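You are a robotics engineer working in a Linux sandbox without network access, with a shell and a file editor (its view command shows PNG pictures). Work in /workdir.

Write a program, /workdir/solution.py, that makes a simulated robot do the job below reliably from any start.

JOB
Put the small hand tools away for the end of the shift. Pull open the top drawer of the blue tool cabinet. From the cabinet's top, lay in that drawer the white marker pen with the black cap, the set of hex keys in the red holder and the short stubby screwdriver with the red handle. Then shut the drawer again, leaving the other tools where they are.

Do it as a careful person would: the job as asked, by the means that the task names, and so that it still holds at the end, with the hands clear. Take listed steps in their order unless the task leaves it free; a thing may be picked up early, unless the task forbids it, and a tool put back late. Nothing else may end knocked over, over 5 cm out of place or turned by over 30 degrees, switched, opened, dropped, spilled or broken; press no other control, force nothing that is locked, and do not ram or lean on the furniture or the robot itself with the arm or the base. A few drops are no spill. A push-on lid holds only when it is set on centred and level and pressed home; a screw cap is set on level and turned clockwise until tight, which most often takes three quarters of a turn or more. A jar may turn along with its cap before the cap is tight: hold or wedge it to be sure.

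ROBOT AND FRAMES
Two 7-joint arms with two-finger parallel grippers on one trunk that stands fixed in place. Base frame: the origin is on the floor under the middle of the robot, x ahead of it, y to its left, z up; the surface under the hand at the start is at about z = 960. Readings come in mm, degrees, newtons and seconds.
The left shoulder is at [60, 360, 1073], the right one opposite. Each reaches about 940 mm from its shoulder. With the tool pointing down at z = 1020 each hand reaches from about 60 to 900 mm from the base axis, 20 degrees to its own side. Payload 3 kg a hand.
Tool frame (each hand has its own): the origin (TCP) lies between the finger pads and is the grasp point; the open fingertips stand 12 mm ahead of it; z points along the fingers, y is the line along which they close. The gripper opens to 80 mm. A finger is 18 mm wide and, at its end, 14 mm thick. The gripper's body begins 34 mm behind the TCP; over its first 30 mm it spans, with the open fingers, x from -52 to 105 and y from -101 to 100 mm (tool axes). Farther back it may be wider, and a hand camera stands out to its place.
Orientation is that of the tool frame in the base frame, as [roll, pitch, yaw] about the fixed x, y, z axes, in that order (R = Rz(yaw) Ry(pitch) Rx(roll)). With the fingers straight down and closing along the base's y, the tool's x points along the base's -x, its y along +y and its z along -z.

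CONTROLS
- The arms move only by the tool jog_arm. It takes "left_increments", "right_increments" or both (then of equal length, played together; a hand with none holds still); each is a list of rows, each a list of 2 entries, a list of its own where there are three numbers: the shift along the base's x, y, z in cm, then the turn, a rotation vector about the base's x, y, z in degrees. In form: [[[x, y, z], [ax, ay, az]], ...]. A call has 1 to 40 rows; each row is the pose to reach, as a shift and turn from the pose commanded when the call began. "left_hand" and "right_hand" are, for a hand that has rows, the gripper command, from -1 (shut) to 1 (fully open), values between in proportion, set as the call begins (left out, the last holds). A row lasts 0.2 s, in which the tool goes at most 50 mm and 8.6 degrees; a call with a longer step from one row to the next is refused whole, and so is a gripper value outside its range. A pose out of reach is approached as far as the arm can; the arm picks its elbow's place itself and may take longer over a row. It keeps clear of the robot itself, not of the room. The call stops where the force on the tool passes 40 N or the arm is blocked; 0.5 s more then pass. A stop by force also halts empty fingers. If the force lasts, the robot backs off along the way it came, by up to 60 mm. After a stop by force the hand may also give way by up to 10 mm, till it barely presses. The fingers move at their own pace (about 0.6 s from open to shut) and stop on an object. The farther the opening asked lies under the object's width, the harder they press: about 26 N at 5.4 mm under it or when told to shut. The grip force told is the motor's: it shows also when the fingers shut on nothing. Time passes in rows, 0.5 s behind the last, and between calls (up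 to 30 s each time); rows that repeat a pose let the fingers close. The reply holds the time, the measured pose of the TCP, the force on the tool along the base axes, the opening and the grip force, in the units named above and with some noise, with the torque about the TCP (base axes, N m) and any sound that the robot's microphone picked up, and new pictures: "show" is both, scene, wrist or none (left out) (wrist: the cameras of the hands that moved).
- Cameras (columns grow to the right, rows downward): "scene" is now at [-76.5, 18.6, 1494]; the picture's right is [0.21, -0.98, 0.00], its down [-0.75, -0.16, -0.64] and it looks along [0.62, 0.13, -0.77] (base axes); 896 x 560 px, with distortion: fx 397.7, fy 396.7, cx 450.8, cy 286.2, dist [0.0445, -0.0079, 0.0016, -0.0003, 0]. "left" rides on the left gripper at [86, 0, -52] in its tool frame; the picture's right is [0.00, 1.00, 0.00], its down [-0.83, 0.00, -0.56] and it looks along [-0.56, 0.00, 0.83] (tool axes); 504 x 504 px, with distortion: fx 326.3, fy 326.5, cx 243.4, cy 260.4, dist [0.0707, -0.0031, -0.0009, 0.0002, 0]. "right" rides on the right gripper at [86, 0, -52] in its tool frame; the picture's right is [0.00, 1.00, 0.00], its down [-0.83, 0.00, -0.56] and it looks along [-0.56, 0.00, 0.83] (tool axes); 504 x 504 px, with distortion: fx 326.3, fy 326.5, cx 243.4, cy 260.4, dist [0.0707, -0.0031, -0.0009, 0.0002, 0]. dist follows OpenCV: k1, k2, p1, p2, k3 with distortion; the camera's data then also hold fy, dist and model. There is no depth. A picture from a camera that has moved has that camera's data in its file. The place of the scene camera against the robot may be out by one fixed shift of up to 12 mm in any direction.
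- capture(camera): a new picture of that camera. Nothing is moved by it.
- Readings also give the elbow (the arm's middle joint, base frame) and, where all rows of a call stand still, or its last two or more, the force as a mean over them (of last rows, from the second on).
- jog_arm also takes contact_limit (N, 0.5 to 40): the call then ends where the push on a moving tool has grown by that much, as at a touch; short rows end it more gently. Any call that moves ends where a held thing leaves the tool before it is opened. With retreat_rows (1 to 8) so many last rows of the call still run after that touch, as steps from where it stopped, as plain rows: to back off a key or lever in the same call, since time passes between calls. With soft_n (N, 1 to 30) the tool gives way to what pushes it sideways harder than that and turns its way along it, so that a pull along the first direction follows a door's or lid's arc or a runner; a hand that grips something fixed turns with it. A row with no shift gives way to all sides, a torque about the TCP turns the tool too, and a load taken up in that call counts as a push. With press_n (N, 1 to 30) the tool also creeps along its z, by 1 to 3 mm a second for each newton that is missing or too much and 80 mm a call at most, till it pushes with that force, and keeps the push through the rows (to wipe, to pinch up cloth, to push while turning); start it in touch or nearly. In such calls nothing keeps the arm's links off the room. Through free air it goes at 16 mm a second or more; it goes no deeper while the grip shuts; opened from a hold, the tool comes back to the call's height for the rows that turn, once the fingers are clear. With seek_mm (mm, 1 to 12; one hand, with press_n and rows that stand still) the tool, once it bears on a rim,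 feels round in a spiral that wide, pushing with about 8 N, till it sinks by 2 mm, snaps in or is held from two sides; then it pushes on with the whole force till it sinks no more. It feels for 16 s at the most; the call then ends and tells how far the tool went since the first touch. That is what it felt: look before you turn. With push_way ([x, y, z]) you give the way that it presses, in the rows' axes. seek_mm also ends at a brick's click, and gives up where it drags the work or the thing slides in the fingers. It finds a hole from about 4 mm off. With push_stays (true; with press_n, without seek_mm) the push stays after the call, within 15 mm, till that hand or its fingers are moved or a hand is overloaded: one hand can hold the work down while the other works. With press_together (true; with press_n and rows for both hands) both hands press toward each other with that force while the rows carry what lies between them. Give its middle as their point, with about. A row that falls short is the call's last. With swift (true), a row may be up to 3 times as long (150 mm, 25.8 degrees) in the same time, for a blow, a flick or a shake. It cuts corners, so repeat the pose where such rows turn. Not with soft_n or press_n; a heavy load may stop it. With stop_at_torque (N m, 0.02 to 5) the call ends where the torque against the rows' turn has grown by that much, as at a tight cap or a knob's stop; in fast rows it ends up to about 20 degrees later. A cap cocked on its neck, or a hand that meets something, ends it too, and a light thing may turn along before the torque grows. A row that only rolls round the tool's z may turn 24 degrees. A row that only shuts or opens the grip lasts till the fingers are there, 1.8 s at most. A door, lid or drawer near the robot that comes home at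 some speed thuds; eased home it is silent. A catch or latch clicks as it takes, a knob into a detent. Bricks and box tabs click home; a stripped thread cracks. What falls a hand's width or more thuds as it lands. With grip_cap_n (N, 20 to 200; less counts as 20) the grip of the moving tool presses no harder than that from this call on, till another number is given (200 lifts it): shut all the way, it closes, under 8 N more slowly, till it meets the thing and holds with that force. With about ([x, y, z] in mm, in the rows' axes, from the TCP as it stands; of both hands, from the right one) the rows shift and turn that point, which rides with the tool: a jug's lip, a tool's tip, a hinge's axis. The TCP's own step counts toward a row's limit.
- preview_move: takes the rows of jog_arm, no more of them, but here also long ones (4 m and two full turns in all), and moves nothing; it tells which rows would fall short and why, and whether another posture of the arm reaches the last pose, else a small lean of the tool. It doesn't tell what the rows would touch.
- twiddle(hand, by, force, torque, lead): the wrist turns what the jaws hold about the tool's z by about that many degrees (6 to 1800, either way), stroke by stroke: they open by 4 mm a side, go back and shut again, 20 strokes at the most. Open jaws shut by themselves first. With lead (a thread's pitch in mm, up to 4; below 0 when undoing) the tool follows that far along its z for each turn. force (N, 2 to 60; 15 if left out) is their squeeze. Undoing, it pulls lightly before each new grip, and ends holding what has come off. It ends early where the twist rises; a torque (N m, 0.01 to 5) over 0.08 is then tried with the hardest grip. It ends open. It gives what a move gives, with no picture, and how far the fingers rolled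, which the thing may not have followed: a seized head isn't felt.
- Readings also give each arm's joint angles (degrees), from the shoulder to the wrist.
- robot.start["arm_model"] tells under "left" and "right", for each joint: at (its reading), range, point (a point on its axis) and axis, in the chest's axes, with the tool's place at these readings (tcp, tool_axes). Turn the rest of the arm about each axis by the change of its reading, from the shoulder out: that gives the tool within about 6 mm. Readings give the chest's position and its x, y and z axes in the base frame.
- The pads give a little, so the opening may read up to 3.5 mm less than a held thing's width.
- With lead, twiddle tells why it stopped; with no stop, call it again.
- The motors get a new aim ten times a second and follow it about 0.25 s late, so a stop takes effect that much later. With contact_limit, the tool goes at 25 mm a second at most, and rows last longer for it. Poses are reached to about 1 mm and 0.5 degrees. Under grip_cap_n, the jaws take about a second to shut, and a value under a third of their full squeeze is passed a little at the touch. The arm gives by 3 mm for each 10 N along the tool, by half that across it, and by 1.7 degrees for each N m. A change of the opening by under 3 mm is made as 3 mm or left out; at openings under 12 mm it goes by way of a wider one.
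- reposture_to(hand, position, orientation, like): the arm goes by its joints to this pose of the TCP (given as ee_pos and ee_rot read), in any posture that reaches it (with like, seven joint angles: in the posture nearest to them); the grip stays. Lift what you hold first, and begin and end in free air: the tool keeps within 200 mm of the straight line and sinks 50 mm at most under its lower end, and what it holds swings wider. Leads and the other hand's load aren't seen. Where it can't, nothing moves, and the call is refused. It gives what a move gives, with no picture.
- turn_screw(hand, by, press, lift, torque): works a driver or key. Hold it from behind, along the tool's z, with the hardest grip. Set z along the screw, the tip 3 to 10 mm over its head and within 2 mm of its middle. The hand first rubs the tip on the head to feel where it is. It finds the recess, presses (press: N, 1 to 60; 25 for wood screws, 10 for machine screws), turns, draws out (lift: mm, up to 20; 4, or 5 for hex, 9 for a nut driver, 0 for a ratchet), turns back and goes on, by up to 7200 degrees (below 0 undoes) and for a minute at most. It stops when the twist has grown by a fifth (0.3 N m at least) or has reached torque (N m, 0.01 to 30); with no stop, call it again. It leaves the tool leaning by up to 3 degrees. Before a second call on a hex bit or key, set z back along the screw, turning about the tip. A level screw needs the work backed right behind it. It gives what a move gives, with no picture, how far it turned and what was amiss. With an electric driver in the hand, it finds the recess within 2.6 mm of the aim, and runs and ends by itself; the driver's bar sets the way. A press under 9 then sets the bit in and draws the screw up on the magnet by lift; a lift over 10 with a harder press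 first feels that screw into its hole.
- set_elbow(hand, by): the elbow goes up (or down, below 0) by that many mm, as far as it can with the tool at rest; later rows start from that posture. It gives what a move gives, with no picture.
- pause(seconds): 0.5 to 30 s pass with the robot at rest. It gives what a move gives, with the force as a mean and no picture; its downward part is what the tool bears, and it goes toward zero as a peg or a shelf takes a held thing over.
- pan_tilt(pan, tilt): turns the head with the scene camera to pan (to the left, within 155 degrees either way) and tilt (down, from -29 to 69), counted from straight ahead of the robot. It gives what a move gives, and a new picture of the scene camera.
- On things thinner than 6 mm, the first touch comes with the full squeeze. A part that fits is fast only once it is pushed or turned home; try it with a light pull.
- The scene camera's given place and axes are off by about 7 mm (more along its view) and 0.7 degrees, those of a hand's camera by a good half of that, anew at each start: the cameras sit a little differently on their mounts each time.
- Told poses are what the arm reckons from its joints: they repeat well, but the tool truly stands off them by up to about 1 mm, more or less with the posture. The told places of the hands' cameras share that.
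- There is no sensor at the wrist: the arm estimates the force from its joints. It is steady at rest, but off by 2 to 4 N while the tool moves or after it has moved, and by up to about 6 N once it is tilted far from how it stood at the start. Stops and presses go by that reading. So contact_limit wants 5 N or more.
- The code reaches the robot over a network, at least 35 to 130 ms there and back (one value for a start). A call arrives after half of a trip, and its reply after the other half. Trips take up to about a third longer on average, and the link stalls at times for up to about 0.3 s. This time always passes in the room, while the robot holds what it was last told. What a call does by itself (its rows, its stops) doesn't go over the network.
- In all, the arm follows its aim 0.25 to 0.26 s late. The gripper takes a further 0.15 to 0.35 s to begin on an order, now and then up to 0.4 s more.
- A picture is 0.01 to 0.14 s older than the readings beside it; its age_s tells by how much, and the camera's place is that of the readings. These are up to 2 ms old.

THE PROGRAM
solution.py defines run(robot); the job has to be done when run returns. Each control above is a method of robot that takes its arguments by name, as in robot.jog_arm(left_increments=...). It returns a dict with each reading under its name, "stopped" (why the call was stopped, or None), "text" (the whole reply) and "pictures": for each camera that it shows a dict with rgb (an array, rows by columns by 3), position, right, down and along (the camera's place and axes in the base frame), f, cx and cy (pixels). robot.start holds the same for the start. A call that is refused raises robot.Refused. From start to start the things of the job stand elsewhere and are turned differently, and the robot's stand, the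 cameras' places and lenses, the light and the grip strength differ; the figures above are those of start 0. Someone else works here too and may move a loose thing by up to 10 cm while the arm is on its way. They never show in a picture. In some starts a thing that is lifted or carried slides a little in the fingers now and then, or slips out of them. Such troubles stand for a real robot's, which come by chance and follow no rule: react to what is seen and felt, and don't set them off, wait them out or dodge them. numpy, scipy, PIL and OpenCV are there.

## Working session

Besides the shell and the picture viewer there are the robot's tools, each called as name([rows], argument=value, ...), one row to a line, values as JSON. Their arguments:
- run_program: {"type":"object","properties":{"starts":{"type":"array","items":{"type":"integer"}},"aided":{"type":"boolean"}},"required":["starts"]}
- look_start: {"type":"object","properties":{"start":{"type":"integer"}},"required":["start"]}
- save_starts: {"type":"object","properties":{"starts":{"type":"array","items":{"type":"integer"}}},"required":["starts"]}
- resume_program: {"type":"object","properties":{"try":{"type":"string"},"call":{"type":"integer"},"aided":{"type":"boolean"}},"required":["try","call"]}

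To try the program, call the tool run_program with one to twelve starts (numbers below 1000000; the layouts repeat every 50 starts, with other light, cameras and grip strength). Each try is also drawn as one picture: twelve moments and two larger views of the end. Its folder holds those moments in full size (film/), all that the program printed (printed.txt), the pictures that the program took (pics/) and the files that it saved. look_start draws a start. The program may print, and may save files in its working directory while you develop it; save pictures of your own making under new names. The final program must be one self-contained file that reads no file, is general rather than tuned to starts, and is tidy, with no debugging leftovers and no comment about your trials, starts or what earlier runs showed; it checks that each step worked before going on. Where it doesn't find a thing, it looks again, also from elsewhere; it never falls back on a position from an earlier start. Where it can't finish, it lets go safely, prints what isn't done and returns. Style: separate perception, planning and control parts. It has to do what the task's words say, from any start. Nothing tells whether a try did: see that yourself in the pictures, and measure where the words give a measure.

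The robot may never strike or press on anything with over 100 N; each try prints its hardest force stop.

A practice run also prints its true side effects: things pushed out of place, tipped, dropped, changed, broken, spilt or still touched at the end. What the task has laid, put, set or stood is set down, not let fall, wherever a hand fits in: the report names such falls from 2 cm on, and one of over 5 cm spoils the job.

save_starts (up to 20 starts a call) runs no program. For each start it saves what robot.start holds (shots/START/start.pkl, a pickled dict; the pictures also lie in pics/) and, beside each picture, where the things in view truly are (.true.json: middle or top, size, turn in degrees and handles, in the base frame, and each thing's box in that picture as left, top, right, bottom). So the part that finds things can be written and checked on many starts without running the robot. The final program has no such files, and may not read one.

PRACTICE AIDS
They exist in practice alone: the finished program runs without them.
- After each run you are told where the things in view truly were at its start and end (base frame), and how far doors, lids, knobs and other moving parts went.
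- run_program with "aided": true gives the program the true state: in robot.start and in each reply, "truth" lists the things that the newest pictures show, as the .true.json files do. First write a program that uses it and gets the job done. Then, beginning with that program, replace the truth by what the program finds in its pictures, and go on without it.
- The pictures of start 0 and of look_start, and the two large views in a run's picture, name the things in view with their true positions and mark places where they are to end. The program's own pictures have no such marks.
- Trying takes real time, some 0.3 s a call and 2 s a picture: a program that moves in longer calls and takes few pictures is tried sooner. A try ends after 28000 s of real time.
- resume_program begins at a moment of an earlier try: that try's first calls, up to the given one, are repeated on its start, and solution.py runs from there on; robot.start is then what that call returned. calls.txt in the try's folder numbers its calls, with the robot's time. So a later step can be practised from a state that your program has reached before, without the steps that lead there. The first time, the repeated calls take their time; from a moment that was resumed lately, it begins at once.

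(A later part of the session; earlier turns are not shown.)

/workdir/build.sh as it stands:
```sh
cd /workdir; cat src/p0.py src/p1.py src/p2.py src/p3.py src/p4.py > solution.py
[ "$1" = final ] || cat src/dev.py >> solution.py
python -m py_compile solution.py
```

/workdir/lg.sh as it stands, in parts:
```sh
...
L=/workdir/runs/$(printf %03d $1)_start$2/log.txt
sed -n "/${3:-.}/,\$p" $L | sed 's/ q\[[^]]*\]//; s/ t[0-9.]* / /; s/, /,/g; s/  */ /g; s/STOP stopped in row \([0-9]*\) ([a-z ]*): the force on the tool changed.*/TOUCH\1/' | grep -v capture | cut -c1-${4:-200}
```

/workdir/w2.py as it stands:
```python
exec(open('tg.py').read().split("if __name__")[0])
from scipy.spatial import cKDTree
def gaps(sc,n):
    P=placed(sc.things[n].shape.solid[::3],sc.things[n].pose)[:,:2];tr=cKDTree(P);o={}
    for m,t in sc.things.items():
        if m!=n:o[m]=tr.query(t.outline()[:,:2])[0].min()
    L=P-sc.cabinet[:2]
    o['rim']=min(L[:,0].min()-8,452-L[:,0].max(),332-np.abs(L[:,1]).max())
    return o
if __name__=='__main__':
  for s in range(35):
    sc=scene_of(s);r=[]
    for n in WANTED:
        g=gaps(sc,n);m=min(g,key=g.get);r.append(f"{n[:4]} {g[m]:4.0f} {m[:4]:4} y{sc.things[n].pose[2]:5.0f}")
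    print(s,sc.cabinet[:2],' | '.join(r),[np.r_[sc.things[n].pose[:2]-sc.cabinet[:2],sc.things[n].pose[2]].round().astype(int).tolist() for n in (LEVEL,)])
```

run_program(starts=[42,142,17,21,33,35,37,41], aided=true)

```text
start 42: the program ran to its end; ended at 270 s after 112 calls; force stops 0; side effects: none; picture: runs/035_start42/film.png
truly, at the start (base frame, mm): top tool cabinet drawer middle [621.0, 50.0, 872.0], slid to 0.0 (shut 0.0, open 375.0); marker pen middle [561.0, -183.0, 969.0], turned -129.0 degrees; hex key set middle [854.0, -141.0, 974.0], turned -133.0 degrees; stubby screwdriver middle [895.0, -30.0, 976.0], turned -166.0 degrees; wire brush middle [538.0, 126.0, 980.0], turned -83.0 degrees; hex key middle [559.0, 348.0, 962.0], turned 7.0 degrees; spirit level middle [761.0, 149.0, 986.0], turned -83.0 degrees; flat screwdriver middle [870.0, 193.0, 975.0], turned -95.0 degrees
truly, at the end (base frame, mm): top tool cabinet drawer middle [621.0, 50.0, 872.0], slid to -0.0 (shut 0.0, open 375.0); marker pen middle [623.0, 52.0, 861.0], turned 180.0 degrees; hex key set middle [632.0, -50.0, 866.0], turned 180.0 degrees; stubby screwdriver middle [611.0, 155.0, 869.0], turned 0.0 degrees; hex key middle [559.0, 348.0, 962.0], turned 7.0 degrees
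truly, parts that move: top tool cabinet drawer slides from 0 (shut) to 375 (open) mm: 0 at the start, 0 to 249.5 on the way, -0 at the end; second tool cabinet drawer slides from 0 (shut) to 375 (open) mm: 0 at the start, 0 to 0 on the way, 0 at the end; third tool cabinet drawer slides from 0 (shut) to 375 (open) mm: 0 at the start, 0 to 0 on the way, 0 at the end; fourth tool cabinet drawer slides from 0 (shut) to 375 (open) mm: 0 at the start, 0 to 0 on the way, 0 at the end
The three tools are in the shut drawer.

start 142: the program ran to its end; ended at 246 s after 97 calls; force stops 0; side effects: none; picture: runs/035_start142/film.png
truly, at the start (base frame, mm): top tool cabinet drawer middle [621.0, 50.0, 872.0], slid to 0.0 (shut 0.0, open 375.0); marker pen middle [561.0, -183.0, 969.0], turned -129.0 degrees; hex key set middle [854.0, -141.0, 974.0], turned -133.0 degrees; stubby screwdriver middle [895.0, -30.0, 976.0], turned -166.0 degrees; wire brush middle [538.0, 126.0, 980.0], turned -83.0 degrees; hex key middle [559.0, 348.0, 962.0], turned 7.0 degrees; spirit level middle [761.0, 149.0, 986.0], turned -83.0 degrees
truly, at the end (base frame, mm): top tool cabinet drawer middle [621.0, 50.0, 872.0], slid to -0.0 (shut 0.0, open 375.0); marker pen middle [623.0, 52.0, 861.0], turned -180.0 degrees; hex key set middle [667.0, 118.0, 866.0], turned 180.0 degrees; stubby screwdriver middle [597.0, -53.0, 868.0], turned -2.0 degrees; hex key middle [559.0, 348.0, 962.0], turned 7.0 degrees
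truly, parts that move: top tool cabinet drawer slides from 0 (shut) to 375 (open) mm: 0 at the start, 0 to 249.2 on the way, -0 at the end; second tool cabinet drawer slides from 0 (shut) to 375 (open) mm: 0 at the start, 0 to 0 on the way, 0 at the end; third tool cabinet drawer slides from 0 (shut) to 375 (open) mm: 0 at the start, 0 to 0 on the way, 0 at the end; fourth tool cabinet drawer slides from 0 (shut) to 375 (open) mm: 0 at the start, 0 to 0 on the way, 0 at the end
The three tools are in the shut drawer.

start 17: the program ran to its end; ended at 342 s after 123 calls; force stops 0; side effects: none; picture: runs/035_start17/film.png
truly, at the start (base frame, mm): top tool cabinet drawer middle [571.0, 0.0, 872.0], slid to 0.0 (shut 0.0, open 375.0); marker pen middle [541.0, -314.0, 969.0], turned 174.0 degrees; hex key set middle [793.0, -233.0, 974.0], turned -127.0 degrees; stubby screwdriver middle [844.0, -7.0, 976.0], turned -95.0 degrees; wire brush middle [488.0, 76.0, 980.0], turned -83.0 degrees; spirit level middle [649.0, 99.0, 986.0], turned -83.0 degrees; hex key middle [509.0, 298.0, 962.0], turned 7.0 degrees; flat screwdriver middle [759.0, 143.0, 975.0], turned -95.0 degrees
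truly, at the end (base frame, mm): top tool cabinet drawer middle [571.0, 0.0, 872.0], slid to -0.0 (shut 0.0, open 375.0); marker pen middle [570.0, 0.0, 861.0], turned -180.0 degrees; hex key set middle [589.0, 99.0, 866.0], turned -180.0 degrees; stubby screwdriver middle [561.0, -112.0, 868.0], turned 1.0 degrees; hex key middle [509.0, 298.0, 962.0], turned 7.0 degrees
truly, parts that move: top tool cabinet drawer slides from 0 (shut) to 375 (open) mm: 0 at the start, 0 to 248.1 on the way, -0 at the end; second tool cabinet drawer slides from 0 (shut) to 375 (open) mm: 0 at the start, 0 to 0 on the way, 0 at the end; third tool cabinet drawer slides from 0 (shut) to 375 (open) mm: 0 at the start, 0 to 0 on the way, 0 at the end; fourth tool cabinet drawer slides from 0 (shut) to 375 (open) mm: 0 at the start, 0 to 0 on the way, 0 at the end
The three tools are in the shut drawer.

start 21: the program ran to its end; ended at 290 s after 109 calls; force stops 0; side effects: none; picture: runs/035_start21/film.png
truly, at the start (base frame, mm): top tool cabinet drawer middle [621.0, 100.0, 872.0], slid to 0.0 (shut 0.0, open 375.0); marker pen middle [544.0, -144.0, 969.0], turned -66.0 degrees; hex key set middle [691.0, -141.0, 974.0], turned -104.0 degrees; stubby screwdriver middle [868.0, -49.0, 976.0], turned -108.0 degrees; wire brush middle [538.0, 176.0, 980.0], turned -83.0 degrees; spirit level middle [683.0, 199.0, 986.0], turned -83.0 degrees; hex key middle [559.0, 398.0, 962.0], turned 7.0 degrees; flat screwdriver middle [792.0, 243.0, 975.0], turned -95.0 degrees
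truly, at the end (base frame, mm): top tool cabinet drawer middle [621.0, 100.0, 872.0], slid to -0.0 (shut 0.0, open 375.0); marker pen middle [620.0, 103.0, 861.0], turned 180.0 degrees; hex key set middle [609.0, 0.0, 866.0], turned -180.0 degrees; stubby screwdriver middle [646.0, 195.0, 868.0], turned -179.0 degrees; hex key middle [559.0, 398.0, 962.0], turned 7.0 degrees
truly, parts that move: top tool cabinet drawer slides from 0 (shut) to 375 (open) mm: 0 at the start, 0 to 249.2 on the way, -0 at the end; second tool cabinet drawer slides from 0 (shut) to 375 (open) mm: 0 at the start, 0 to 0 on the way, 0 at the end; third tool cabinet drawer slides from 0 (shut) to 375 (open) mm: 0 at the start, 0 to 0 on the way, 0 at the end; fourth tool cabinet drawer slides from 0 (shut) to 375 (open) mm: 0 at the start, 0 to 0 on the way, 0 at the end
The three tools are in the shut drawer.

start 33: the program ran to its end; ended at 370 s after 146 calls; force stops 0; side effects: none; picture: runs/035_start33/film.png
truly, at the start (base frame, mm): top tool cabinet drawer middle [571.0, 0.0, 872.0], slid to 0.0 (shut 0.0, open 375.0); marker pen middle [534.0, -187.0, 969.0], turned 65.0 degrees; hex key set middle [605.0, -191.0, 974.0], turned -88.0 degrees; stubby screwdriver middle [864.0, -86.0, 976.0], turned -86.0 degrees; spirit level middle [688.0, 65.0, 986.0], turned -83.0 degrees; flat screwdriver middle [797.0, 109.0, 975.0], turned -95.0 degrees; hex key middle [509.0, 298.0, 962.0], turned 7.0 degrees; wire brush middle [488.0, 76.0, 980.0], turned -83.0 degrees
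truly, at the end (base frame, mm): top tool cabinet drawer middle [571.0, 0.0, 872.0], slid to -0.0 (shut 0.0, open 375.0); marker pen middle [576.0, -2.0, 861.0], turned 0.0 degrees; hex key set middle [575.0, 90.0, 866.0], turned 0.0 degrees; stubby screwdriver middle [569.0, -101.0, 868.0], turned 179.0 degrees; hex key middle [509.0, 298.0, 962.0], turned 7.0 degrees
truly, parts that move: top tool cabinet drawer slides from 0 (shut) to 375 (open) mm: 0 at the start, 0 to 248.8 on the way, -0 at the end; second tool cabinet drawer slides from 0 (shut) to 375 (open) mm: 0 at the start, 0 to 0 on the way, 0 at the end; third tool cabinet drawer slides from 0 (shut) to 375 (open) mm: 0 at the start, 0 to 0 on the way, 0 at the end; fourth tool cabinet drawer slides from 0 (shut) to 375 (open) mm: 0 at the start, 0 to 0 on the way, 0 at the end
The three tools are in the shut drawer.

start 35: the program ran to its end; ended at 344 s after 133 calls; force stops 0; side effects: none; picture: runs/035_start35/film.png
truly, at the start (base frame, mm): top tool cabinet drawer middle [621.0, 0.0, 872.0], slid to 0.0 (shut 0.0, open 375.0); marker pen middle [652.0, -231.0, 969.0], turned 94.0 degrees; hex key set middle [735.0, -231.0, 974.0], turned 152.0 degrees; stubby screwdriver middle [907.0, -165.0, 976.0], turned -94.0 degrees; wire brush middle [538.0, 76.0, 980.0], turned -82.0 degrees; spirit level middle [691.0, 99.0, 986.0], turned -83.0 degrees; hex key middle [559.0, 298.0, 962.0], turned 7.0 degrees; flat screwdriver middle [801.0, 143.0, 975.0], turned -95.0 degrees
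truly, at the end (base frame, mm): top tool cabinet drawer middle [621.0, 0.0, 872.0], slid to -0.0 (shut 0.0, open 375.0); marker pen middle [616.0, 4.0, 861.0], turned 180.0 degrees; hex key set middle [640.0, -100.0, 866.0], turned -180.0 degrees; stubby screwdriver middle [632.0, 101.0, 869.0], turned -178.0 degrees; hex key middle [559.0, 298.0, 962.0], turned 7.0 degrees
truly, parts that move: top tool cabinet drawer slides from 0 (shut) to 375 (open) mm: 0 at the start, 0 to 248.1 on the way, -0 at the end; second tool cabinet drawer slides from 0 (shut) to 375 (open) mm: 0 at the start, 0 to 0 on the way, 0 at the end; third tool cabinet drawer slides from 0 (shut) to 375 (open) mm: 0 at the start, 0 to 0 on the way, 0 at the end; fourth tool cabinet drawer slides from 0 (shut) to 375 (open) mm: 0 at the start, 0 to 0 on the way, 0 at the end
The three tools are in the shut drawer.

start 37: the program ran to its end; ended at 490 s after 169 calls; force stops 0; side effects: none; picture: runs/035_start37/film.png
truly, at the start (base frame, mm): top tool cabinet drawer middle [621.0, 100.0, 872.0], slid to 0.0 (shut 0.0, open 375.0); marker pen middle [600.0, -141.0, 969.0], turned -179.0 degrees; hex key set middle [717.0, -79.0, 974.0], turned 174.0 degrees; stubby screwdriver middle [868.0, 54.0, 976.0], turned 90.0 degrees; hex key middle [559.0, 398.0, 962.0], turned 7.0 degrees; wire brush middle [538.0, 176.0, 980.0], turned -83.0 degrees; spirit level middle [707.0, 199.0, 986.0], turned -83.0 degrees; flat screwdriver middle [817.0, 243.0, 975.0], turned -95.0 degrees
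truly, at the end (base frame, mm): top tool cabinet drawer middle [621.0, 100.0, 872.0], slid to -0.0 (shut 0.0, open 375.0); marker pen middle [623.0, 102.0, 861.0], turned 180.0 degrees; hex key set middle [608.0, -4.0, 866.0], turned 0.0 degrees; stubby screwdriver middle [616.0, 201.0, 869.0], turned 0.0 degrees; hex key middle [559.0, 398.0, 962.0], turned 7.0 degrees
truly, parts that move: top tool cabinet drawer slides from 0 (shut) to 375 (open) mm: 0 at the start, 0 to 249 on the way, -0 at the end; second tool cabinet drawer slides from 0 (shut) to 375 (open) mm: 0 at the start, 0 to 0 on the way, 0 at the end; third tool cabinet drawer slides from 0 (shut) to 375 (open) mm: 0 at the start, 0 to 0 on the way, 0 at the end; fourth tool cabinet drawer slides from 0 (shut) to 375 (open) mm: 0 at the start, 0 to 0 on the way, 0 at the end
The three tools are in the shut drawer.

start 41: the program ran to its end; ended at 336 s after 134 calls; force stops 0; side effects: none; picture: runs/035_start41/film.png
truly, at the start (base frame, mm): top tool cabinet drawer middle [571.0, 150.0, 872.0], slid to 0.0 (shut 0.0, open 375.0); marker pen middle [582.0, -56.0, 969.0], turned -117.0 degrees; hex key set middle [717.0, -117.0, 974.0], turned 1.0 degrees; stubby screwdriver middle [870.0, -30.0, 976.0], turned 90.0 degrees; wire brush middle [488.0, 226.0, 980.0], turned -83.0 degrees; spirit level middle [688.0, 226.0, 986.0], turned -83.0 degrees; hex key middle [509.0, 448.0, 962.0], turned 7.0 degrees; flat screwdriver middle [797.0, 270.0, 975.0], turned -95.0 degrees
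truly, at the end (base frame, mm): top tool cabinet drawer middle [571.0, 150.0, 872.0], slid to -0.0 (shut 0.0, open 375.0); marker pen middle [572.0, 151.0, 861.0], turned -180.0 degrees; hex key set middle [560.0, 48.0, 866.0], turned 0.0 degrees; stubby screwdriver middle [554.0, 251.0, 869.0], turned -180.0 degrees; hex key middle [509.0, 448.0, 962.0], turned 7.0 degrees
truly, parts that move: top tool cabinet drawer slides from 0 (shut) to 375 (open) mm: 0 at the start, 0 to 248.7 on the way, -0 at the end; second tool cabinet drawer slides from 0 (shut) to 375 (open) mm: 0 at the start, 0 to 0 on the way, 0 at the end; third tool cabinet drawer slides from 0 (shut) to 375 (open) mm: 0 at the start, 0 to 0 on the way, 0 at the end; fourth tool cabinet drawer slides from 0 (shut) to 375 (open) mm: 0 at the start, 0 to 0 on the way, 0 at the end
The three tools are in the shut drawer.
```

```bash
cd /workdir && for s in 42 142 17 21 33 35 37 41; do echo "== $s"; awk '/^PUT_AWAY stub/,/^SHUT/' runs/035_start$s/log.txt | grep -E '^(PLAN|FAULT|LOWER|BOT.*False)|STOP' | sed -E 's/ q\[[^]]*\]//; s/stopped in row//; s/\(right hand\)|\(left hand\)//' | cut -c1-135 | awk '{k=$1 $2; if(k==p && $1=="PLAN"){l=$0; n++} else {if(l!="")print l; l=$0; n=0}; p=k} END{print l}'; done
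```

```text
== 42
PLAN right c4.8 p35 r0 k0 gap14 at[916.2, -126.6, 979.5] pushNone
  #95 t225.4 r n12 [339.6, 154.4, 872.1] [-180, -34, 179] F[1, 0, 1] w34.8 cl6 STOP  10 : the force on the tool changed by as much as w
LOWER 0.7
== 142
PLAN right c3.7 p35 r0 k0 gap14 at[895.8, -82.7, 979.5] pushNone
  #81 t202.7 r n12 [322.1, -51.4, 871.6] [-180, -35, 180] F[1, 3, 0] w35.0 cl6 STOP  10 : the force on the tool changed by as much as w
LOWER -0.1
== 17
PLAN right c5.3 p-28 r-6 k0 gap14 at[814.5, 7.7, 982.0] pushNone
  #104 t288.1 r n12 [285.3, -105.4, 874.0] [-180, 28, 1] F[0, 1, 0] w35.8 cl6 STOP  9 : the force on the tool changed by as much as was
LOWER 0.7
== 21
PLAN right c3.9 p-28 r0 k0 gap14 at[818.9, -51.2, 979.5] pushNone
  #92 t245.1 r n12 [417.8, 192.8, 872.3] [180, 28, 180] F[0, -1, 4] w33.7 cl6 STOP  9 : the force on the tool changed by as much as was
LOWER 0.5
== 33
PLAN right c1.9 p14 r0 k0 gap14 at[793.9, -198.4, 978.9] pushNone
  #130 t327.6 r n12 [348.7, -102.3, 870.6] [180, -14, 180] F[-4, -3, -1] w35.0 cl6 STOP  9 : the force on the tool changed by as much a
LOWER -0.2
== 35
PLAN right c3.2 p-21 r0 k0 gap14 at[824.5, -177.4, 979.3] pushNone
  #116 t299.4 r n12 [409.9, 102.1, 871.8] [180, 21, 180] F[-2, 1, 1] w35.0 cl6 STOP  10 : the force on the tool changed by as much as w
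LOWER 0.1
== 37
PLAN right c4.4 p42 r0 k-60 gap-18 at[866.0, 20.5, 1008.3] push[-106, -106, 0]
PLAN left c8.0 p42 r-6 k12 gap14 at[851.2, 83.2, 981.9] pushNone
  #127 t361.7 l n6 [851.0, 83.0, 1055.4] [-172, -42, -90] F[0, 1, 0] w2.2  STOP  5 : the held thing left the tool; the commanded pose i
PLAN left c5.6 p-21 r6 k0 gap14 at[845.2, 114.8, 981.7] pushNone
  #146 t423.1 l n12 [337.5, 198.3, 873.7] [180, 21, 0] F[0, 0, 1] w34.1 cl6 STOP  9 : the force on the tool changed by as much as was a
LOWER 0.0
== 41
PLAN right c1.9 p14 r0 k0 gap14 at[787.7, -35.4, 978.9] pushNone
  #117 t289.6 r n12 [331.7, 252.3, 870.5] [-180, -14, 180] F[-1, 1, 2] w34.8 cl6 STOP  9 : the force on the tool changed by as much as 
LOWER -0.4
```

```bash
cd /workdir && awk '/^PUT_AWAY stub/,/^LAY_DOWN/' runs/035_start37/log.txt | sed -E 's/ q\[[^]]*\]//; s/stopped in row//; s/\(right hand\)|\(left hand\)//; s/spir.*s0.8 \|//' | grep -v capture | cut -c1-150 | head -130
```

```text
PUT_AWAY stubby screwdriver
PLAN right c4.4 p42 r0 k-60 gap-18 at[866.0, 20.5, 1008.3] push[-106, -106, 0]
  #86 t235.7 r n0 [849.4, 14.0, 1159.6] [180, -42, 28] F[2, -1, -1] w79.8   
STRAIGHTEN goal [15, 45, 18, 57, -16, 38, -176]
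  #87 t237.5 r n6 [866.4, 19.6, 1047.1] [-180, -42, 27] F[1, -2, -1] w79.8   
SEE13 update top spir e[-1, -1, 180] m0.93 | wire e[3, 2, 0] m0.83 s0.6 | stub e[2, 0, 0] m0.64 | flat e[0, -3, -1] m0.82 0.1s cab [491.7, 94.5, -0.1]
PLAN left c10.0 p35 r-16 k0 gap-4 at[867.0, 84.3, 982.6] push[-13, 32, 0]
  #89 t248.6 r n22 [590.4, -338.7, 1169.1] [-167, 10, -100] F[1, 0, -1] w79.8   
  #90 t252.2 r n15 [420.3, -560.7, 1244.0] [180, 0, 180] F[1, 1, -1] w79.8   
  #91 t255.7 l n0 [835.0, 95.2, 1160.0] [-161, -34, -101] F[1, 2, 1] w80.0   
STRAIGHTEN goal [11, 42, 4, 54, 32, 65, 89]
  #92 t257.5 l n6 [866.5, 84.4, 1062.0] [-160, -33, -101] F[0, 2, 0] w80.0   
SEE14 update top spir e[-1, -1, 180] m0.93 | wire e[3, 2, 0] m0.83 s0.6 | stub e[0, -1, -1] m0.67 | flat e[0, -3, -1] m0.82 0.0s cab [489.7, 93.5, -0.
PLAN left c8.9 p28 r-16 k0 gap-4 at[865.5, 89.1, 982.6] push[-13, 32, 0]
  #94 t266.2 l n5 [865.5, 89.4, 1061.2] [-162, -27, -99] F[0, 1, 1] w80.0   
  #95 t268.4 l n4 [865.5, 89.5, 1061.2] [-162, -27, -99] F[0, 1, 1] w26.2   
  #96 t272.8 l n19 [865.4, 88.7, 982.0] [-162, -27, -99] F[0, 1, 1] w26.2 cl8  
BOT15 stub True m0.60 s1.00 d[-1, -1, 1] e[0, -1]
  #98 t274.8 l n4 [865.5, 88.8, 982.0] [-162, -27, -99] F[0, 2, 1] w4.8   
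  #99 t276.2 l n4 [865.5, 88.7, 982.0] [-162, -27, -99] F[0, 1, 1] w4.8   
  #100 t279.8 l n15 [852.8, 121.3, 982.0] [-162, -27, -99] F[1, 0, 2] w4.8 cl10  
  #101 t281.6 l n4 [852.8, 121.3, 982.0] [-162, -27, -99] F[1, 0, 2] w14.7   
  #102 t283.2 l n5 [852.5, 121.2, 1061.0] [-162, -27, -99] F[1, 1, -1] w14.7   
  #103 t285.4 l n4 [852.5, 121.2, 1061.0] [-162, -27, -99] F[1, 2, -1] w79.7   
SEE16 update top spir e[-1, -1, 180] m0.93 | wire e[3, 2, 0] m0.83 s0.6 | stub e[0, -1, -2] m0.64 | flat e[0, -3, -1] m0.82 0.0s cab [489.7, 92.0, -0.
SEEK stubby screwdriver
PLAN left c6.8 p28 r-12 k0 gap-8 at[854.9, 115.4, 980.8] push[0, 20, 0]
  #105 t294.5 l n5 [854.7, 116.0, 1058.5] [-166, -27, -100] F[0, 1, 0] w79.7   
SEE17 update top spir e[-1, -1, 180] m0.93 | wire e[3, 2, 0] m0.83 s0.6 | stub e[0, -1, -2] m0.63 | flat e[0, -3, -1] m0.82 0.0s cab [489.7, 91.0, -0.
PLAN left c6.8 p28 r-12 k0 gap-8 at[854.9, 115.4, 980.8] push[0, 20, 0]
  #107 t303.4 l n5 [854.9, 115.0, 1058.5] [-166, -27, -100] F[0, 2, 0] w79.7   
  #108 t305.4 l n4 [854.9, 115.0, 1058.5] [-166, -27, -100] F[0, 2, 0] w20.3   
  #109 t309.8 l n19 [854.9, 115.0, 980.3] [-166, -27, -100] F[0, 2, 2] w20.3 cl8  
BOT18 stub True m0.64 s1.00 d[0, 1, 2] e[0, -1]
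  #111 t311.8 l n4 [855.0, 115.1, 980.5] [-166, -27, -100] F[0, 2, 3] w5.3   
  #112 t313.1 l n4 [855.0, 115.1, 980.5] [-166, -27, -100] F[0, 2, 3] w5.3   
  #113 t315.7 l n10 [854.5, 134.7, 981.1] [-166, -27, -100] F[1, 0, -1] w5.3 cl10  
  #114 t317.5 l n4 [854.5, 134.7, 981.1] [-166, -27, -100] F[1, 0, -1] w15.4   
  #115 t319.1 l n5 [854.6, 135.1, 1058.4] [-167, -27, -100] F[1, 2, 0] w15.4   
  #116 t321.1 l n4 [854.6, 135.1, 1058.4] [-167, -27, -100] F[1, 2, 0] w80.0   
SEE19 update top spir e[-1, -1, 180] m0.93 | wire e[3, 2, 0] m0.83 s0.6 | stub e[0, -1, 1] m0.63 | flat e[0, -3, -1] m0.82 0.0s cab [489.7, 92.0, -0.1
SEEK stubby screwdriver
PLAN left c7.8 p35 r-12 k0 gap10 at[850.0, 77.9, 984.4] pushNone
  #118 t332.6 l n5 [850.3, 78.3, 1057.8] [-165, -34, -102] F[0, 1, 1] w80.0   
SEE20 update top spir e[-1, -1, 180] m0.93 | wire e[3, 2, 0] m0.83 s0.6 | stub e[0, -2, -1] m0.76 | flat e[0, -3, -1] m0.82 0.0s cab [489.7, 93.0, -0.
PLAN left c8.0 p42 r-6 k12 gap14 at[851.2, 83.2, 981.9] pushNone
  #120 t348.9 l n6 [851.4, 82.5, 1053.5] [-172, -42, -90] F[0, 1, 1] w80.0   
  #121 t350.7 l n4 [851.4, 82.5, 1053.5] [-172, -42, -90] F[0, 1, 1] w63.0   
  #122 t354.9 l n18 [851.7, 83.2, 982.2] [-172, -42, -90] F[2, 0, 1] w63.0 cl8  
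BOT21 stub True m0.82 s0.83 d[0, 1, -1] e[0, -2]
  #124 t356.9 l n4 [851.7, 83.1, 982.3] [-172, -42, -90] F[2, 0, 2] w35.4   
  #125 t358.3 l n4 [851.7, 83.1, 982.3] [-172, -42, -90] F[1, 0, 2] w35.4   
  #126 t360.3 l n7 [851.6, 82.9, 990.6] [-172, -42, -90] F[1, 1, -1] w35.4   
  #127 t361.7 l n6 [851.0, 83.0, 1055.4] [-172, -42, -90] F[0, 1, 0] w2.2  STOP  5 : the held thing left the tool; the commanded pose is now the measu
  #128 t363.7 l n4 [851.0, 82.9, 1055.4] [-172, -42, -90] F[0, 1, 0] w62.7   
  #129 t365.5 l n4 [851.0, 82.9, 1055.5] [-172, -42, -90] F[0, 1, 0] w79.7   
SEE22 update top  flat e[0, -3, -1] m0.82 0.2s cab [489.2, 94.5, -0.1]
SEEK stubby screwdriver
PLAN left c5.4 p-21 r6 k0 gap14 at[847.6, 115.7, 981.7] pushNone
  #131 t382.7 l n22 [847.9, 109.7, 1055.3] [-170, 24, 136] F[-1, 0, 2] w79.7   
  #132 t384.7 l n7 [847.3, 115.1, 1052.6] [174, 21, 99] F[1, 2, 1] w79.7   
SEE23 update top spir e[-1, -1, 180] m0.93 | wire e[3, 2, 0] m0.83 s0.6 | stub e[-1, -2, -4] m0.86 | flat e[0, -3, -1] m0.82 0.0s cab [489.7, 96.5, -0
PLAN left c5.6 p-21 r6 k0 gap14 at[845.2, 114.8, 981.7] pushNone
  #134 t392.6 l n5 [845.6, 115.6, 1052.0] [174, 21, 96] F[0, 1, 2] w79.7   
  #135 t394.6 l n4 [845.6, 115.6, 1052.1] [174, 21, 96] F[0, 2, 2] w62.7   
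  #136 t398.8 l n18 [845.5, 115.3, 981.4] [174, 21, 96] F[0, 1, 3] w62.7 cl8  
BOT24 stub True m0.72 s1.00 d[-1, 0, -2] e[-1, -2]
  #138 t400.8 l n4 [845.5, 115.2, 981.7] [174, 21, 96] F[0, 1, 3] w34.2   
  #139 t402.2 l n4 [845.6, 115.2, 981.7] [173, 21, 96] F[0, 1, 3] w34.2   
  #140 t404.1 l n7 [845.5, 115.3, 990.0] [174, 21, 96] F[1, 1, 0] w34.2   
  #141 t405.9 l n6 [845.2, 115.1, 1055.2] [174, 21, 96] F[0, 0, -1] w34.2   
LAY_DOWN
```

```bash
cd /workdir && sed -n 1,234p src/p1.py; sed -n 300,444p src/p1.py
```

```text
# ======================================================================================
# Perception
# ======================================================================================

def ramp(values, low, high):
    return np.clip((values - low) / (high - low), 0.0, 1.0)


class View:
    """A picture with its camera, and the parts of it that are hidden or explained."""

    def __init__(self, picture, correction=0.0):
        self.position = (np.asarray(picture["position"]) + correction).astype(np.float32)
        self.axes = np.array([picture["right"], picture["down"], picture["along"]], np.float32)
        self.matrix = np.array([[picture["f"], 0, picture["cx"]],
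                                [0, picture.get("fy", picture["f"]), picture["cy"]], [0, 0, 1]])
        self.distortion = np.array(picture.get("dist", np.zeros(5)), float)
        self.rgb = cv2.GaussianBlur(np.asarray(picture["rgb"], np.float32), (0, 0), 0.7)
        self.grey = self.rgb.mean(axis=2)
        red, _, blue = self.rgb.transpose(2, 0, 1)
        self.blueness = ramp((blue - red) / (blue + 10), 0.22, 0.45)
        self.free = np.ones(self.grey.shape, np.uint8)

    def pixels(self, points):
        """Columns and rows of points, and whether they lie in front of the lens."""
        local = (points - self.position) @ self.axes.T
        depth = np.maximum(local[..., 2], 1.0)
        x, y = np.clip(local[..., 0] / depth, -2, 2), np.clip(local[..., 1] / depth, -2, 2)
        k1, k2, p1, p2, k3 = self.distortion.tolist()
        (fx, _, cx), (_, fy, cy) = self.matrix[:2].tolist()
        r2 = np.minimum(x * x + y * y, 3.0)
        scale = 1 + r2 * (k1 + r2 * (k2 + r2 * k3))
        u = fx * (x * scale + 2 * p1 * x * y + p2 * (r2 + 2 * x * x)) + cx
        v = fy * (y * scale + 2 * p2 * x * y + p1 * (r2 + 2 * y * y)) + cy
        return u, v, local[..., 2] > 1.0

    def cells(self, points):
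        """Rows and columns to index the picture with, and which points can be seen there."""
        u, v, ahead = self.pixels(points)
        rows, columns = self.grey.shape
        inside = ahead & (u >= 0) & (u <= columns - 1) & (v >= 0) & (v <= rows - 1)
        row = np.where(inside, v + 0.5, 0).astype(np.intp)
        column = np.where(inside, u + 0.5, 0).astype(np.intp)
        return row, column, inside & (self.free[row, column] > 0)

    def sample(self, image, points):
        row, column, seen = self.cells(points)
        return image[row, column], seen

    def onto_plane(self, u, v, height):
        """Where the rays through pixels meet a level plane."""
        pixels = np.c_[u, v].astype(np.float64).reshape(-1, 1, 2)
        flat = cv2.undistortPoints(pixels, self.matrix, self.distortion).reshape(-1, 2)
        rays = np.c_[flat, np.ones(len(flat))] @ self.axes
        rays = rays[rays[:, 2] < -0.1]
        return self.position + rays * ((height - self.position[2]) / rays[:, 2:])

    def cover(self, points, margin):
        """Leave out of later searches what a convex thing hides, with a margin in mm."""
        u, v, ahead = self.pixels(points)
        if ahead.sum() < 3:
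            return
        hull = cv2.convexHull(np.c_[u, v][ahead].round().astype(np.int32))
        distance = np.median(np.linalg.norm(points - self.position, axis=1))
        cv2.fillConvexPoly(self.free, hull, 0)
        cv2.polylines(self.free, [hull], True, 0, int(2 * margin * self.matrix[0, 0] / distance) + 1)

    def cover_fingers(self, position, orientation, opening):
        for box in FINGER_BOXES:
            for finger in np.split(both_fingers(grid(*box), opening), 2):
                self.cover(finger @ orientation.T + position, 6)

    def streaks(self, start, end, radius):
        """How strongly fine streaks run along a line, within a radius of it; None if unseen."""
        across = np.cross(end - start, self.position - start)
        offsets = np.arange(-radius - 5, radius + 5.1, 0.5)
        strip = (np.linspace(start, end, 24)[:, None]
                 + offsets[:, None] * across / np.linalg.norm(across)).astype(np.float32)
        inner = np.abs(offsets) <= radius
        rows = self.cells(strip)[2][:, inner].all(axis=1)
        if rows.sum() < 7:
            return None
        rgb = cv2.remap(self.rgb, *self.pixels(strip)[:2], cv2.INTER_LINEAR)
        shade = np.log(rgb.mean(axis=2) + 8)
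        detail = shade - cv2.GaussianBlur(shade, (21, 1), 2.5)
        coloured = (np.ptp(rgb, axis=2) > 0.4 * (rgb.max(axis=2) + 10)).astype(np.uint8)
        coloured = cv2.erode(coloured, np.ones((1, 7), np.uint8))
        detail[cv2.dilate(coloured, np.ones((3, 19), np.uint8)) > 0] = 0
        return np.abs(np.median(detail[rows][:, inner], axis=0)).mean()

    def looks(self, support, ground):
        """How much each pixel has each look, given the dark support's height and brightness."""
        red, green, blue = self.rgb.transpose(2, 0, 1)
        top, bottom = self.rgb.max(axis=2), self.rgb.min(axis=2)
        warmth = (green - blue) / (red + 10)
        looks = np.zeros((PLAIN, *red.shape), np.float32)
        looks[RED] = ramp((red - green - 0.5 * np.maximum(blue - red, 0)) / (red + 20)
                          - 2.5 * np.maximum(warmth - 0.03, 0), 0.08, 0.24)
        looks[BLUE] = self.blueness * ramp(top / ground, 1.2, 1.8)
        span = int(30 * self.matrix[0, 0] / max(self.position[2] - support, 60)) | 1
        around = cv2.morphologyEx(cv2.blur(bottom, (3, 3)), cv2.MORPH_OPEN,
                                  np.ones((span, span), np.uint8))
        lift = bottom / (np.clip(around, 0.6 * ground, 2.5 * ground) + 3)
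        looks[WHITE] = ((0.8 * ramp(lift, 1.15, 1.5) + 0.2 * ramp(lift, 1.7, 2.3))
                        * ramp(bottom / (top + 1), 0.5, 0.65))
        looks[WOOD] = (ramp(warmth, 0.05, 0.13) * ramp((red - green) / (red + 10), 0.0, 0.06)
                       * ramp(red / ground, 1.2, 1.7) * (1 - looks[RED]))
        leafy = ramp((green - red) / (green + 10), 0.15, 0.3) * ramp(top / ground, 1.1, 1.6)
        looks[KEYS] = np.maximum.reduce([looks[BLUE], looks[WHITE], leafy,
                                         ramp(warmth, 0.2, 0.35) * ramp(top / ground, 1.2, 1.8)])
        return looks


def camera_offset(view, shade, position, orientation):
    """How far a hand's camera sits off its told place (tool axes), judged by the finger pads.

    shade is the log brightness of one or more pictures with the hand open. None if the edges of
    the two pads don't show clearly.
    """
    lines = [np.linspace(start, end, int(1.4 * np.linalg.norm(np.subtract(start, end))))[1:-1]
             for start, end, _ in PAD_EDGES]
    edge = np.vstack(lines)
    to_light = np.repeat([way for _, _, way in PAD_EDGES], [len(line) for line in lines], axis=0)

    def score(shifts, bands):
        contrast = 0.0
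        for band in bands:
            (light, light_seen), (dark, dark_seen) = (
                view.sample(shade, both_fingers(edge + way * to_light, OPEN_WIDTH) @ orientation.T
                            + position - shifts[:, None]) for way in (band, -band))
            contrast += np.clip(light - dark, -0.3, 0.5) * (light_seen & dark_seen) / len(bands)
        worse, better = np.sort(contrast.reshape(len(shifts), 2, -1).mean(axis=2)).T
        return 0.8 * worse + 0.2 * better

    shifts = grid(spaced(-11, 11, 1), spaced(-11, 11, 1), spaced(-16, 16, 2)) @ view.axes
    shift = shifts[score(shifts, (0.6, 1.2)).argmax()]
    for step in (0.6, 0.25):
        shifts = shift + step * grid(range(-3, 4), range(-3, 4), range(-6, 7, 2)) @ view.axes
        scores = score(shifts, (0.3, 0.6))
        shift = shifts[scores > scores.max() - 0.004].mean(axis=0)
    return shift @ orientation if scores.max() > 0.31 else None


def climb(score, pose, steps):
    """Improve a planar pose by pattern search with the given (shift, turn) step sizes."""
    moves = grid((0, -1, 1), (0, -1, 1), (0, -1, 1))
    for shift, swing in steps:
        for _ in range(6):
            poses = pose + moves @ turn(Z, pose[2]).T * [shift, shift, swing]
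            best = int(np.argmax(score(poses)))
            pose = poses[best]
            if best == 0:
                break
    return pose


def rim_line(inset):
    """Points round the cabinet's top, that far inside the rim, and their outward normals."""
    front, back = RIM_WIDTH + inset, TOP_DEPTH - RIM_WIDTH - inset
    side = TOP_HALF_WIDTH - RIM_WIDTH - inset
    across, along = np.linspace(-320, 320, 101), np.linspace(20, TOP_DEPTH - 20, 67)
    edges = [(grid([front], across, [0]), -X), (grid([back], across, [0]), X),
             (grid(along, [-side], [0]), -Y), (grid(along, [side], [0]), Y)]
    return (np.vstack([points for points, _ in edges]),
            np.vstack([np.tile(normal, (len(points), 1)) for points, normal in edges]))


def rim_contrast(view, poses, bands):
    """How well the blue of the rim ends where the mat would begin, from -1 to 1."""
    edge, outward = rim_line(1.2)  # blur lets the blue reach a little over the mat
    camera = turn(Z, -poses[0, 2]) @ (view.position - [*poses[0, :2], 0])
    from_outside = ((camera - edge) * outward).sum(axis=1) > 0
    edge[:, 2] = np.where(from_outside, RIM_Z, MAT_Z - 2)
    contrast = 0.0
    for band in bands:
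        rim, rim_seen = view.sample(view.blueness, placed_many(edge + band * outward, poses))
        mat, mat_seen = view.sample(view.blueness, placed_many(edge - band * outward, poses))
        contrast += ((rim - mat) * (rim_seen & mat_seen)).mean(axis=1)
    return contrast / len(bands)


def refine_cabinet(views, guess):
    """The cabinet's pose from views of its whole top and a rough guess; or None."""
    poses = guess + grid(np.arange(-48, 49, 4), np.arange(-48, 49, 4), np.arange(-3, 4))
    fits = []
    for view in views:
        pose = climb(lambda near: rim_contrast(view, near, (1, 2.5, 4, 5.5, 7)),
                     poses[rim_contrast(view, poses, (3, 6)).argmax()],
                     ((2, 0.3), (1, 0.15), (0.5, 0.08)))
        if rim_contrast(view, pose[None], (5,))[0] > 0.2:
            fits.append(pose)
    return np.mean(fits, axis=0) if fits else None


def nudge_cabinet(view, cabinet):
    """The cabinet's pose, shifted a little to suit whatever part of the rim a close view shows."""
    shifts = grid(spaced(-7, 7, 0.5), spaced(-7, 7, 0.5), [0])
    scores = rim_contrast(view, cabinet + shifts, (0.7, 1.5, 3)) - 2e-4 * (shifts ** 2).sum(axis=1)
    return cabinet + shifts[scores.argmax()]


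def find_cabinet(view):
    """The rough pose of the dark mat in its blue rim, from a distant view; or None."""
    near_blue = cv2.dilate(view.blueness, np.ones((11, 11), np.uint8))
    dark = (1 - view.blueness) * ramp(view.grey / np.median(view.grey), 2.0, 1.3)
    across, along = np.linspace(-290, 290, 16), np.linspace(50, 400, 8)
    front, behind_front = grid([0], across, [0]), grid([RIM_WIDTH + 8], across, [0])
    sides = grid(along, (-TOP_HALF_WIDTH, TOP_HALF_WIDTH), [0])
    inside = np.vstack([grid((35, 55, 100, 250, 400), across[::2], [0]), sides * [1, 0.91, 1]])
    best, best_score = None, 0.35
    for yaw in np.arange(-12, 12.1, 1.5):
        poses = grid(np.arange(250, 680, 5), np.arange(-360, 361, 10), [yaw])
        scores = 1.0
        for image, points, power in ((view.blueness, front, 1), (dark, behind_front, 1),
                                     (near_blue, sides, 2), (dark, inside, 3)):
            values, seen = view.sample(image, placed_many(points, poses, RIM_Z))
            scores = scores * (values * seen).mean(axis=1) ** power
        if scores.max() > best_score:
            best, best_score = poses[scores > 0.97 * scores.max()].mean(axis=0), scores.max()
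    return best


def drawer_opening(view, cabinet):
    """How far the top drawer is out, from where its blue panel meets the pull; or None."""
    across = np.linspace(-250, 250, 51)
    dull = 1 - view.blueness
    dark = dull * ramp(view.grey, 130, 90)

    def share(image, offsets):
        strip = placed(grid(offsets, across, [0]), cabinet, DRAWER_EDGE_Z)
        values, seen = view.sample(image, strip)
        return values[seen].mean() if seen.mean() > 0.15 else 0.0

    def score(opening):
        pixels = ((ASPECT_CELL * self.view.matrix[0, 0]) ** 2 * max(1, len(points) / count)
                  / ((there[0] - self.view.position) ** 2).sum(axis=1))
        row, column, seen = self.view.cells(there)
        likeness = self.looks[np.where(coloured, looks[:count], shape.colour), row, column]
        votes = np.where(coloured, 2 * likeness - 1, -likeness)
        shown = seen & coloured
        return (votes * seen) @ pixels, shown @ pixels, shown.sum(axis=1) / max(coloured.sum(), 1)

    def judge(self, shape, pose):
        (evidence,), (shown,), (share,) = self.weigh(shape, pose[None], 2500)
        return Sighting(shape, pose, self.support, evidence, evidence / (shown + 1e-6), share)

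    def refine(self, shape, pose, shifts=(5, 2.5, 1.2, 0.6)):
        steps = [(shift, shift * 120 / shape.length) for shift in shifts]
        return self.judge(shape, climb(lambda poses: self.weigh(shape, poses, 1500)[0], pose, steps))

    def guesses(self, shape):
        """The few best poses among those that put the shape's anchor on its clue colour."""
        v, u = np.nonzero((self.looks[shape.clue] > 0.5) & (self.view.free > 0))
        if len(u) < 10:
            return []
        spots = self.view.onto_plane(u, v, self.support + shape.anchor[2])
        cell = 4.0 + shape.length / 80
        spots = np.unique(np.round(spots[self.on_support(spots), :2] / cell), axis=0) * cell
        spots = spots[::len(spots) // 1200 + 1]
        patches = np.floor(spots / max(80, shape.length)) @ [1, 100]
        best = []
        for patch in np.unique(patches):
            near = spots[patches == patch]
            for yaw in np.arange(0, 360, min(15, 2000 / shape.length)):
                poses = np.c_[near - (turn(Z, yaw) @ shape.anchor)[:2], np.full(len(near), yaw)]
                evidence = self.weigh(shape, poses, 350)[0]
                best.append((evidence.max(), poses[evidence.argmax()]))
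        return [pose for evidence, pose in sorted(best, key=lambda b: -b[0])[:8] if evidence > 0]

    def search(self, name):
        """The best fit of a thing anywhere on the support, or None."""
        for shape in SHAPES[name]:
            fits = [self.refine(shape, pose) for pose in self.guesses(shape)]
            fits = [fit for fit in fits if fit.is_credible() and self.on_support(
                placed(shape.outline[shape.coloured], fit.pose), RIM_WIDTH).mean() > 0.85]
            if fits:
                return max(fits, key=lambda fit: fit.evidence)
        return None

    def follow(self, name, known):
        """Where a thing is now, given where it was: there still, elsewhere, or None."""
        in_view = self.judge(known.shape, known.pose).seen
        fit = self.refine(known.shape, known.pose, (2.5, 1.2, 0.6))
        enough = max(0.75 * known.match, known.shape.least_match) if name in WANTED else 0.0
        if fit.seen < 0.1 and name in WANTED or fit.match < enough:
            found = self.search(name)
            if found and found.evidence > fit.evidence and (in_view > 0.5 or found.is_clear()):
                return self.oriented(found, known)
            if in_view > 0.5 and not fit.is_credible():
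                return None
        if fit.seen > 0.8 and fit.is_credible():
            return self.oriented(fit, known)
        return replace(known, seen=fit.seen if fit.is_credible() else 0.0)

    def oriented(self, thing, known=None):
        """The fit, turned end for end if this picture and the earlier ones speak for that."""
        shape, tip = thing.shape, thing.shape.tip
        if shape.pivot is None:
            return thing
        x, y, _ = placed([[2 * shape.pivot, 0, 0]], thing.pose)[0]
        other = self.refine(shape, np.array([x, y, thing.pose[2] + 180]), (2.5, 1.2, 0.6))
        odds = (3 if tip else 12) * (thing.match - other.match)
        for sign, fit in ((1, thing), (-1, other)) if tip else ():
            start, end = placed([tip.start, tip.end], fit.pose, self.support)
            streaks = self.view.streaks(start, end, tip.radius)
            if streaks is not None:
                odds += sign * np.clip(np.log(streaks / 0.01 + 1e-6), -1.2, 1.5)
        if known is not None:
            alike = np.cos(np.radians(thing.pose[2] - known.pose[2]))
            odds += known.sureness * np.sign(alike) * (abs(alike) > 0.8)
        return replace(thing if odds >= 0 else other, sureness=min(abs(odds), 2.2))


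@dataclass
class Scene:
    """What is known: the cabinet's pose, how far the drawer is out, and the things by name."""
    cabinet: np.ndarray
    opening: float = 0.0
    things: dict = field(default_factory=dict)

    def point(self, x, y, z):
        """A point given in the cabinet's frame."""
        return placed([[x, y, z]], self.cabinet)[0]

    def top_finder(self, view):
        return Finder(view, self.cabinet, MAT_Z, (RIM_WIDTH, TOP_DEPTH - RIM_WIDTH),
                      TOP_HALF_WIDTH - RIM_WIDTH)

    def drawer_finder(self, view):
        view.cover(placed(grid(spaced(0, TOP_DEPTH, 20), spaced(-TOP_HALF_WIDTH, TOP_HALF_WIDTH, 20),
                               (DRAWER_EDGE_Z, RIM_Z)), self.cabinet), 2)
        view.cover(placed(grid(np.array([-PULL_DEPTH, PANEL_THICKNESS]) - self.opening,
                               spaced(-PANEL_HALF_WIDTH, PANEL_HALF_WIDTH, 20), [DRAWER_EDGE_Z]),
                          self.cabinet), 2)
        return Finder(view, self.cabinet, DRAWER_FLOOR_Z, (PANEL_THICKNESS - self.opening, 80.0),
                      DRAWER_HALF_WIDTH)

    def survey(self, views):
        """Find the things on the top afresh, each where the views together speak for it most."""
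        finders = [self.top_finder(view) for view in views]
        for name in SHAPES:
            known = self.things.get(name)
            if known is not None and known.in_drawer:
                continue
            options = [[finder.refine(found.shape, found.pose, (2.5, 1.2)) for finder in finders]
                       for found in filter(None, (finder.search(name) for finder in finders))]
            fits = max(options, default=[], key=lambda fits: sum(fit.evidence for fit in fits)
                       + max(fit.evidence for fit in fits))
            found, own = None, {}
            for finder, fit in sorted(zip(finders, fits), key=lambda pair: pair[1].evidence):
                if fit.is_credible():
                    found = own[finder] = finder.oriented(fit, found)
            if self.note(name, found):
                for finder in finders:
                    finder.view.cover(own.get(finder, self.things[name]).outline(), 3)

    def note(self, name, found):
        """Record a sighting or its lack. Of the tools that stay, only a clear one counts."""
        if name in WANTED or name not in self.things or found and found.is_clear():
            self.things.pop(name, None)
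            if found:
                self.things[name] = found
        return name in self.things

    def update(self, finder):
        """Bring what is known of one support up to date with a view of a part of it."""
        for name in SHAPES:
            known = self.things.get(name)
            if known is None and (name in WANTED or finder.support == MAT_Z):
                found = finder.search(name)
                found = finder.oriented(found) if found and found.seen > 0.5 else None
            elif known is not None and known.support == finder.support:
                found = finder.follow(name, known)
            else:
                continue
            if self.note(name, found):
                finder.view.cover(self.things[name].outline(), 3)
```

```bash
cd /workdir && cat mc3.py | head -40; (timeout 400 python mc3.py 11 200 300 > o1.txt 2>&1 &  timeout 400 python mc3.py 12 200 300 > o2.txt 2>&1; wait); tail -n 12 o1.txt o2.txt | cut -c1-200
```

```text
# Monte Carlo: far-back stubby, rolling drags, noisy estimates
exec(open('w2.py').read().split("if __name__=='__main__':\n  for s in range(35)")[0])
import pickle
rng=np.random.default_rng(int(sys.argv[1]));bad=[];N=int(sys.argv[2]);steps=[];n=STUBBY;T0=time.time()
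def ok(sc,r=0,g=0):
    G=gaps(sc,n);return G.pop('rim')>=r and min(G.values())>=g
for i in range(N):
    if time.time()-T0>float(sys.argv[3]): break
    cab=np.array([rng.choice([441.,491,491]),rng.choice([0,50,100,150]),0]);lx=rng.uniform(172,282);ly=99 if rng.random()<0.7 else 66
    P={BRUSH:(47,76,-83),LEVEL:(lx,ly,-83),FLAT_DRIVER:(lx+109,ly+44,-95)}
    sc=Scene(cab,248,{m:Sighting(SHAPES[m][0],np.array(p,float)+cab,MAT_Z) for m,p in P.items()})
    while True:
        sc.things[n]=Sighting(SHAPES[n][0],cab+[rng.uniform(300,440),rng.uniform(-280,160),rng.uniform(-180,180)],MAT_Z)
        if ok(sc,1,15) and np.hypot(*sc.things[n].pose[:2])<935: break
    t=sc.things[n];p0=t.pose.copy();k=0;none=0;tr=[]
    while k<14:
        k+=1
        est=replace(sc,things={**sc.things,n:replace(t,pose=t.pose+rng.normal(0,[2,2,3]))})
        g,push=plan_taking(est,n,RE)
        if g is None: k=99;break
        if push is None:
            L=Load.gripped(t,g.position,g.orientation)
            if plan_laying(sc,L,RE[g.side=='left']) is None: k=98
            break
        tr.append(('P' if g.is_press else 'C')+str(push[:2].round().astype(int).tolist()))
        if g.is_press:
            ax=turn(Z,t.pose[2]);l=push@ax;f=min(1,30/(abs(l[1])+1e-9));push=ax@(l*[f,0.4*f,0])
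        else: push=push*0.7
        for _ in range(10):
            t.pose=t.pose+push/10
            if not ok(sc,0,0.5): t.pose=t.pose-push/10;break
    steps.append(k)
    if k>5: print(k,'cab',cab[:2],'lev',round(lx),ly,p0.round(),'->',t.pose.round(),tr[:7],flush=True)
    if k>13: bad.append((cab,n,{**{m:x.pose for m,x in sc.things.items()},n:t.pose}))
print(len(steps),np.unique(steps,return_counts=True))
pickle.dump(bad,open(f'v/far{sys.argv[1]}.pkl','wb'))
==> o1.txt <==
52 (array([1, 2, 3, 5]), array([38, 11,  1,  2]))

==> o2.txt <==
99 cab [491. 150.] lev 274 66 [ 913.   50. -101.] -> [ 919.  103. -101.] ['P[0, 150]', 'P[0, 100]', 'P[0, 100]', 'P[0, 100]', 'P[0, 100]', 'P[0, 100]', 'P[0, 100]']
26 (array([ 1,  2,  3,  4, 99]), array([20,  1,  2,  2,  1]))
```

```bash
cd /workdir && sh build.sh final && cp solution.py v/final_b.py && wc -l solution.py && grep -nE "truth|open\(|pickle|import " solution.py; awk 'length>105' solution.py | wc -l
```

```text
1665 solution.py
8:import contextlib
9:import itertools
10:from dataclasses import dataclass, field, replace
12:import cv2
13:import numpy as np
14:from scipy.spatial.transform import Rotation
0
```

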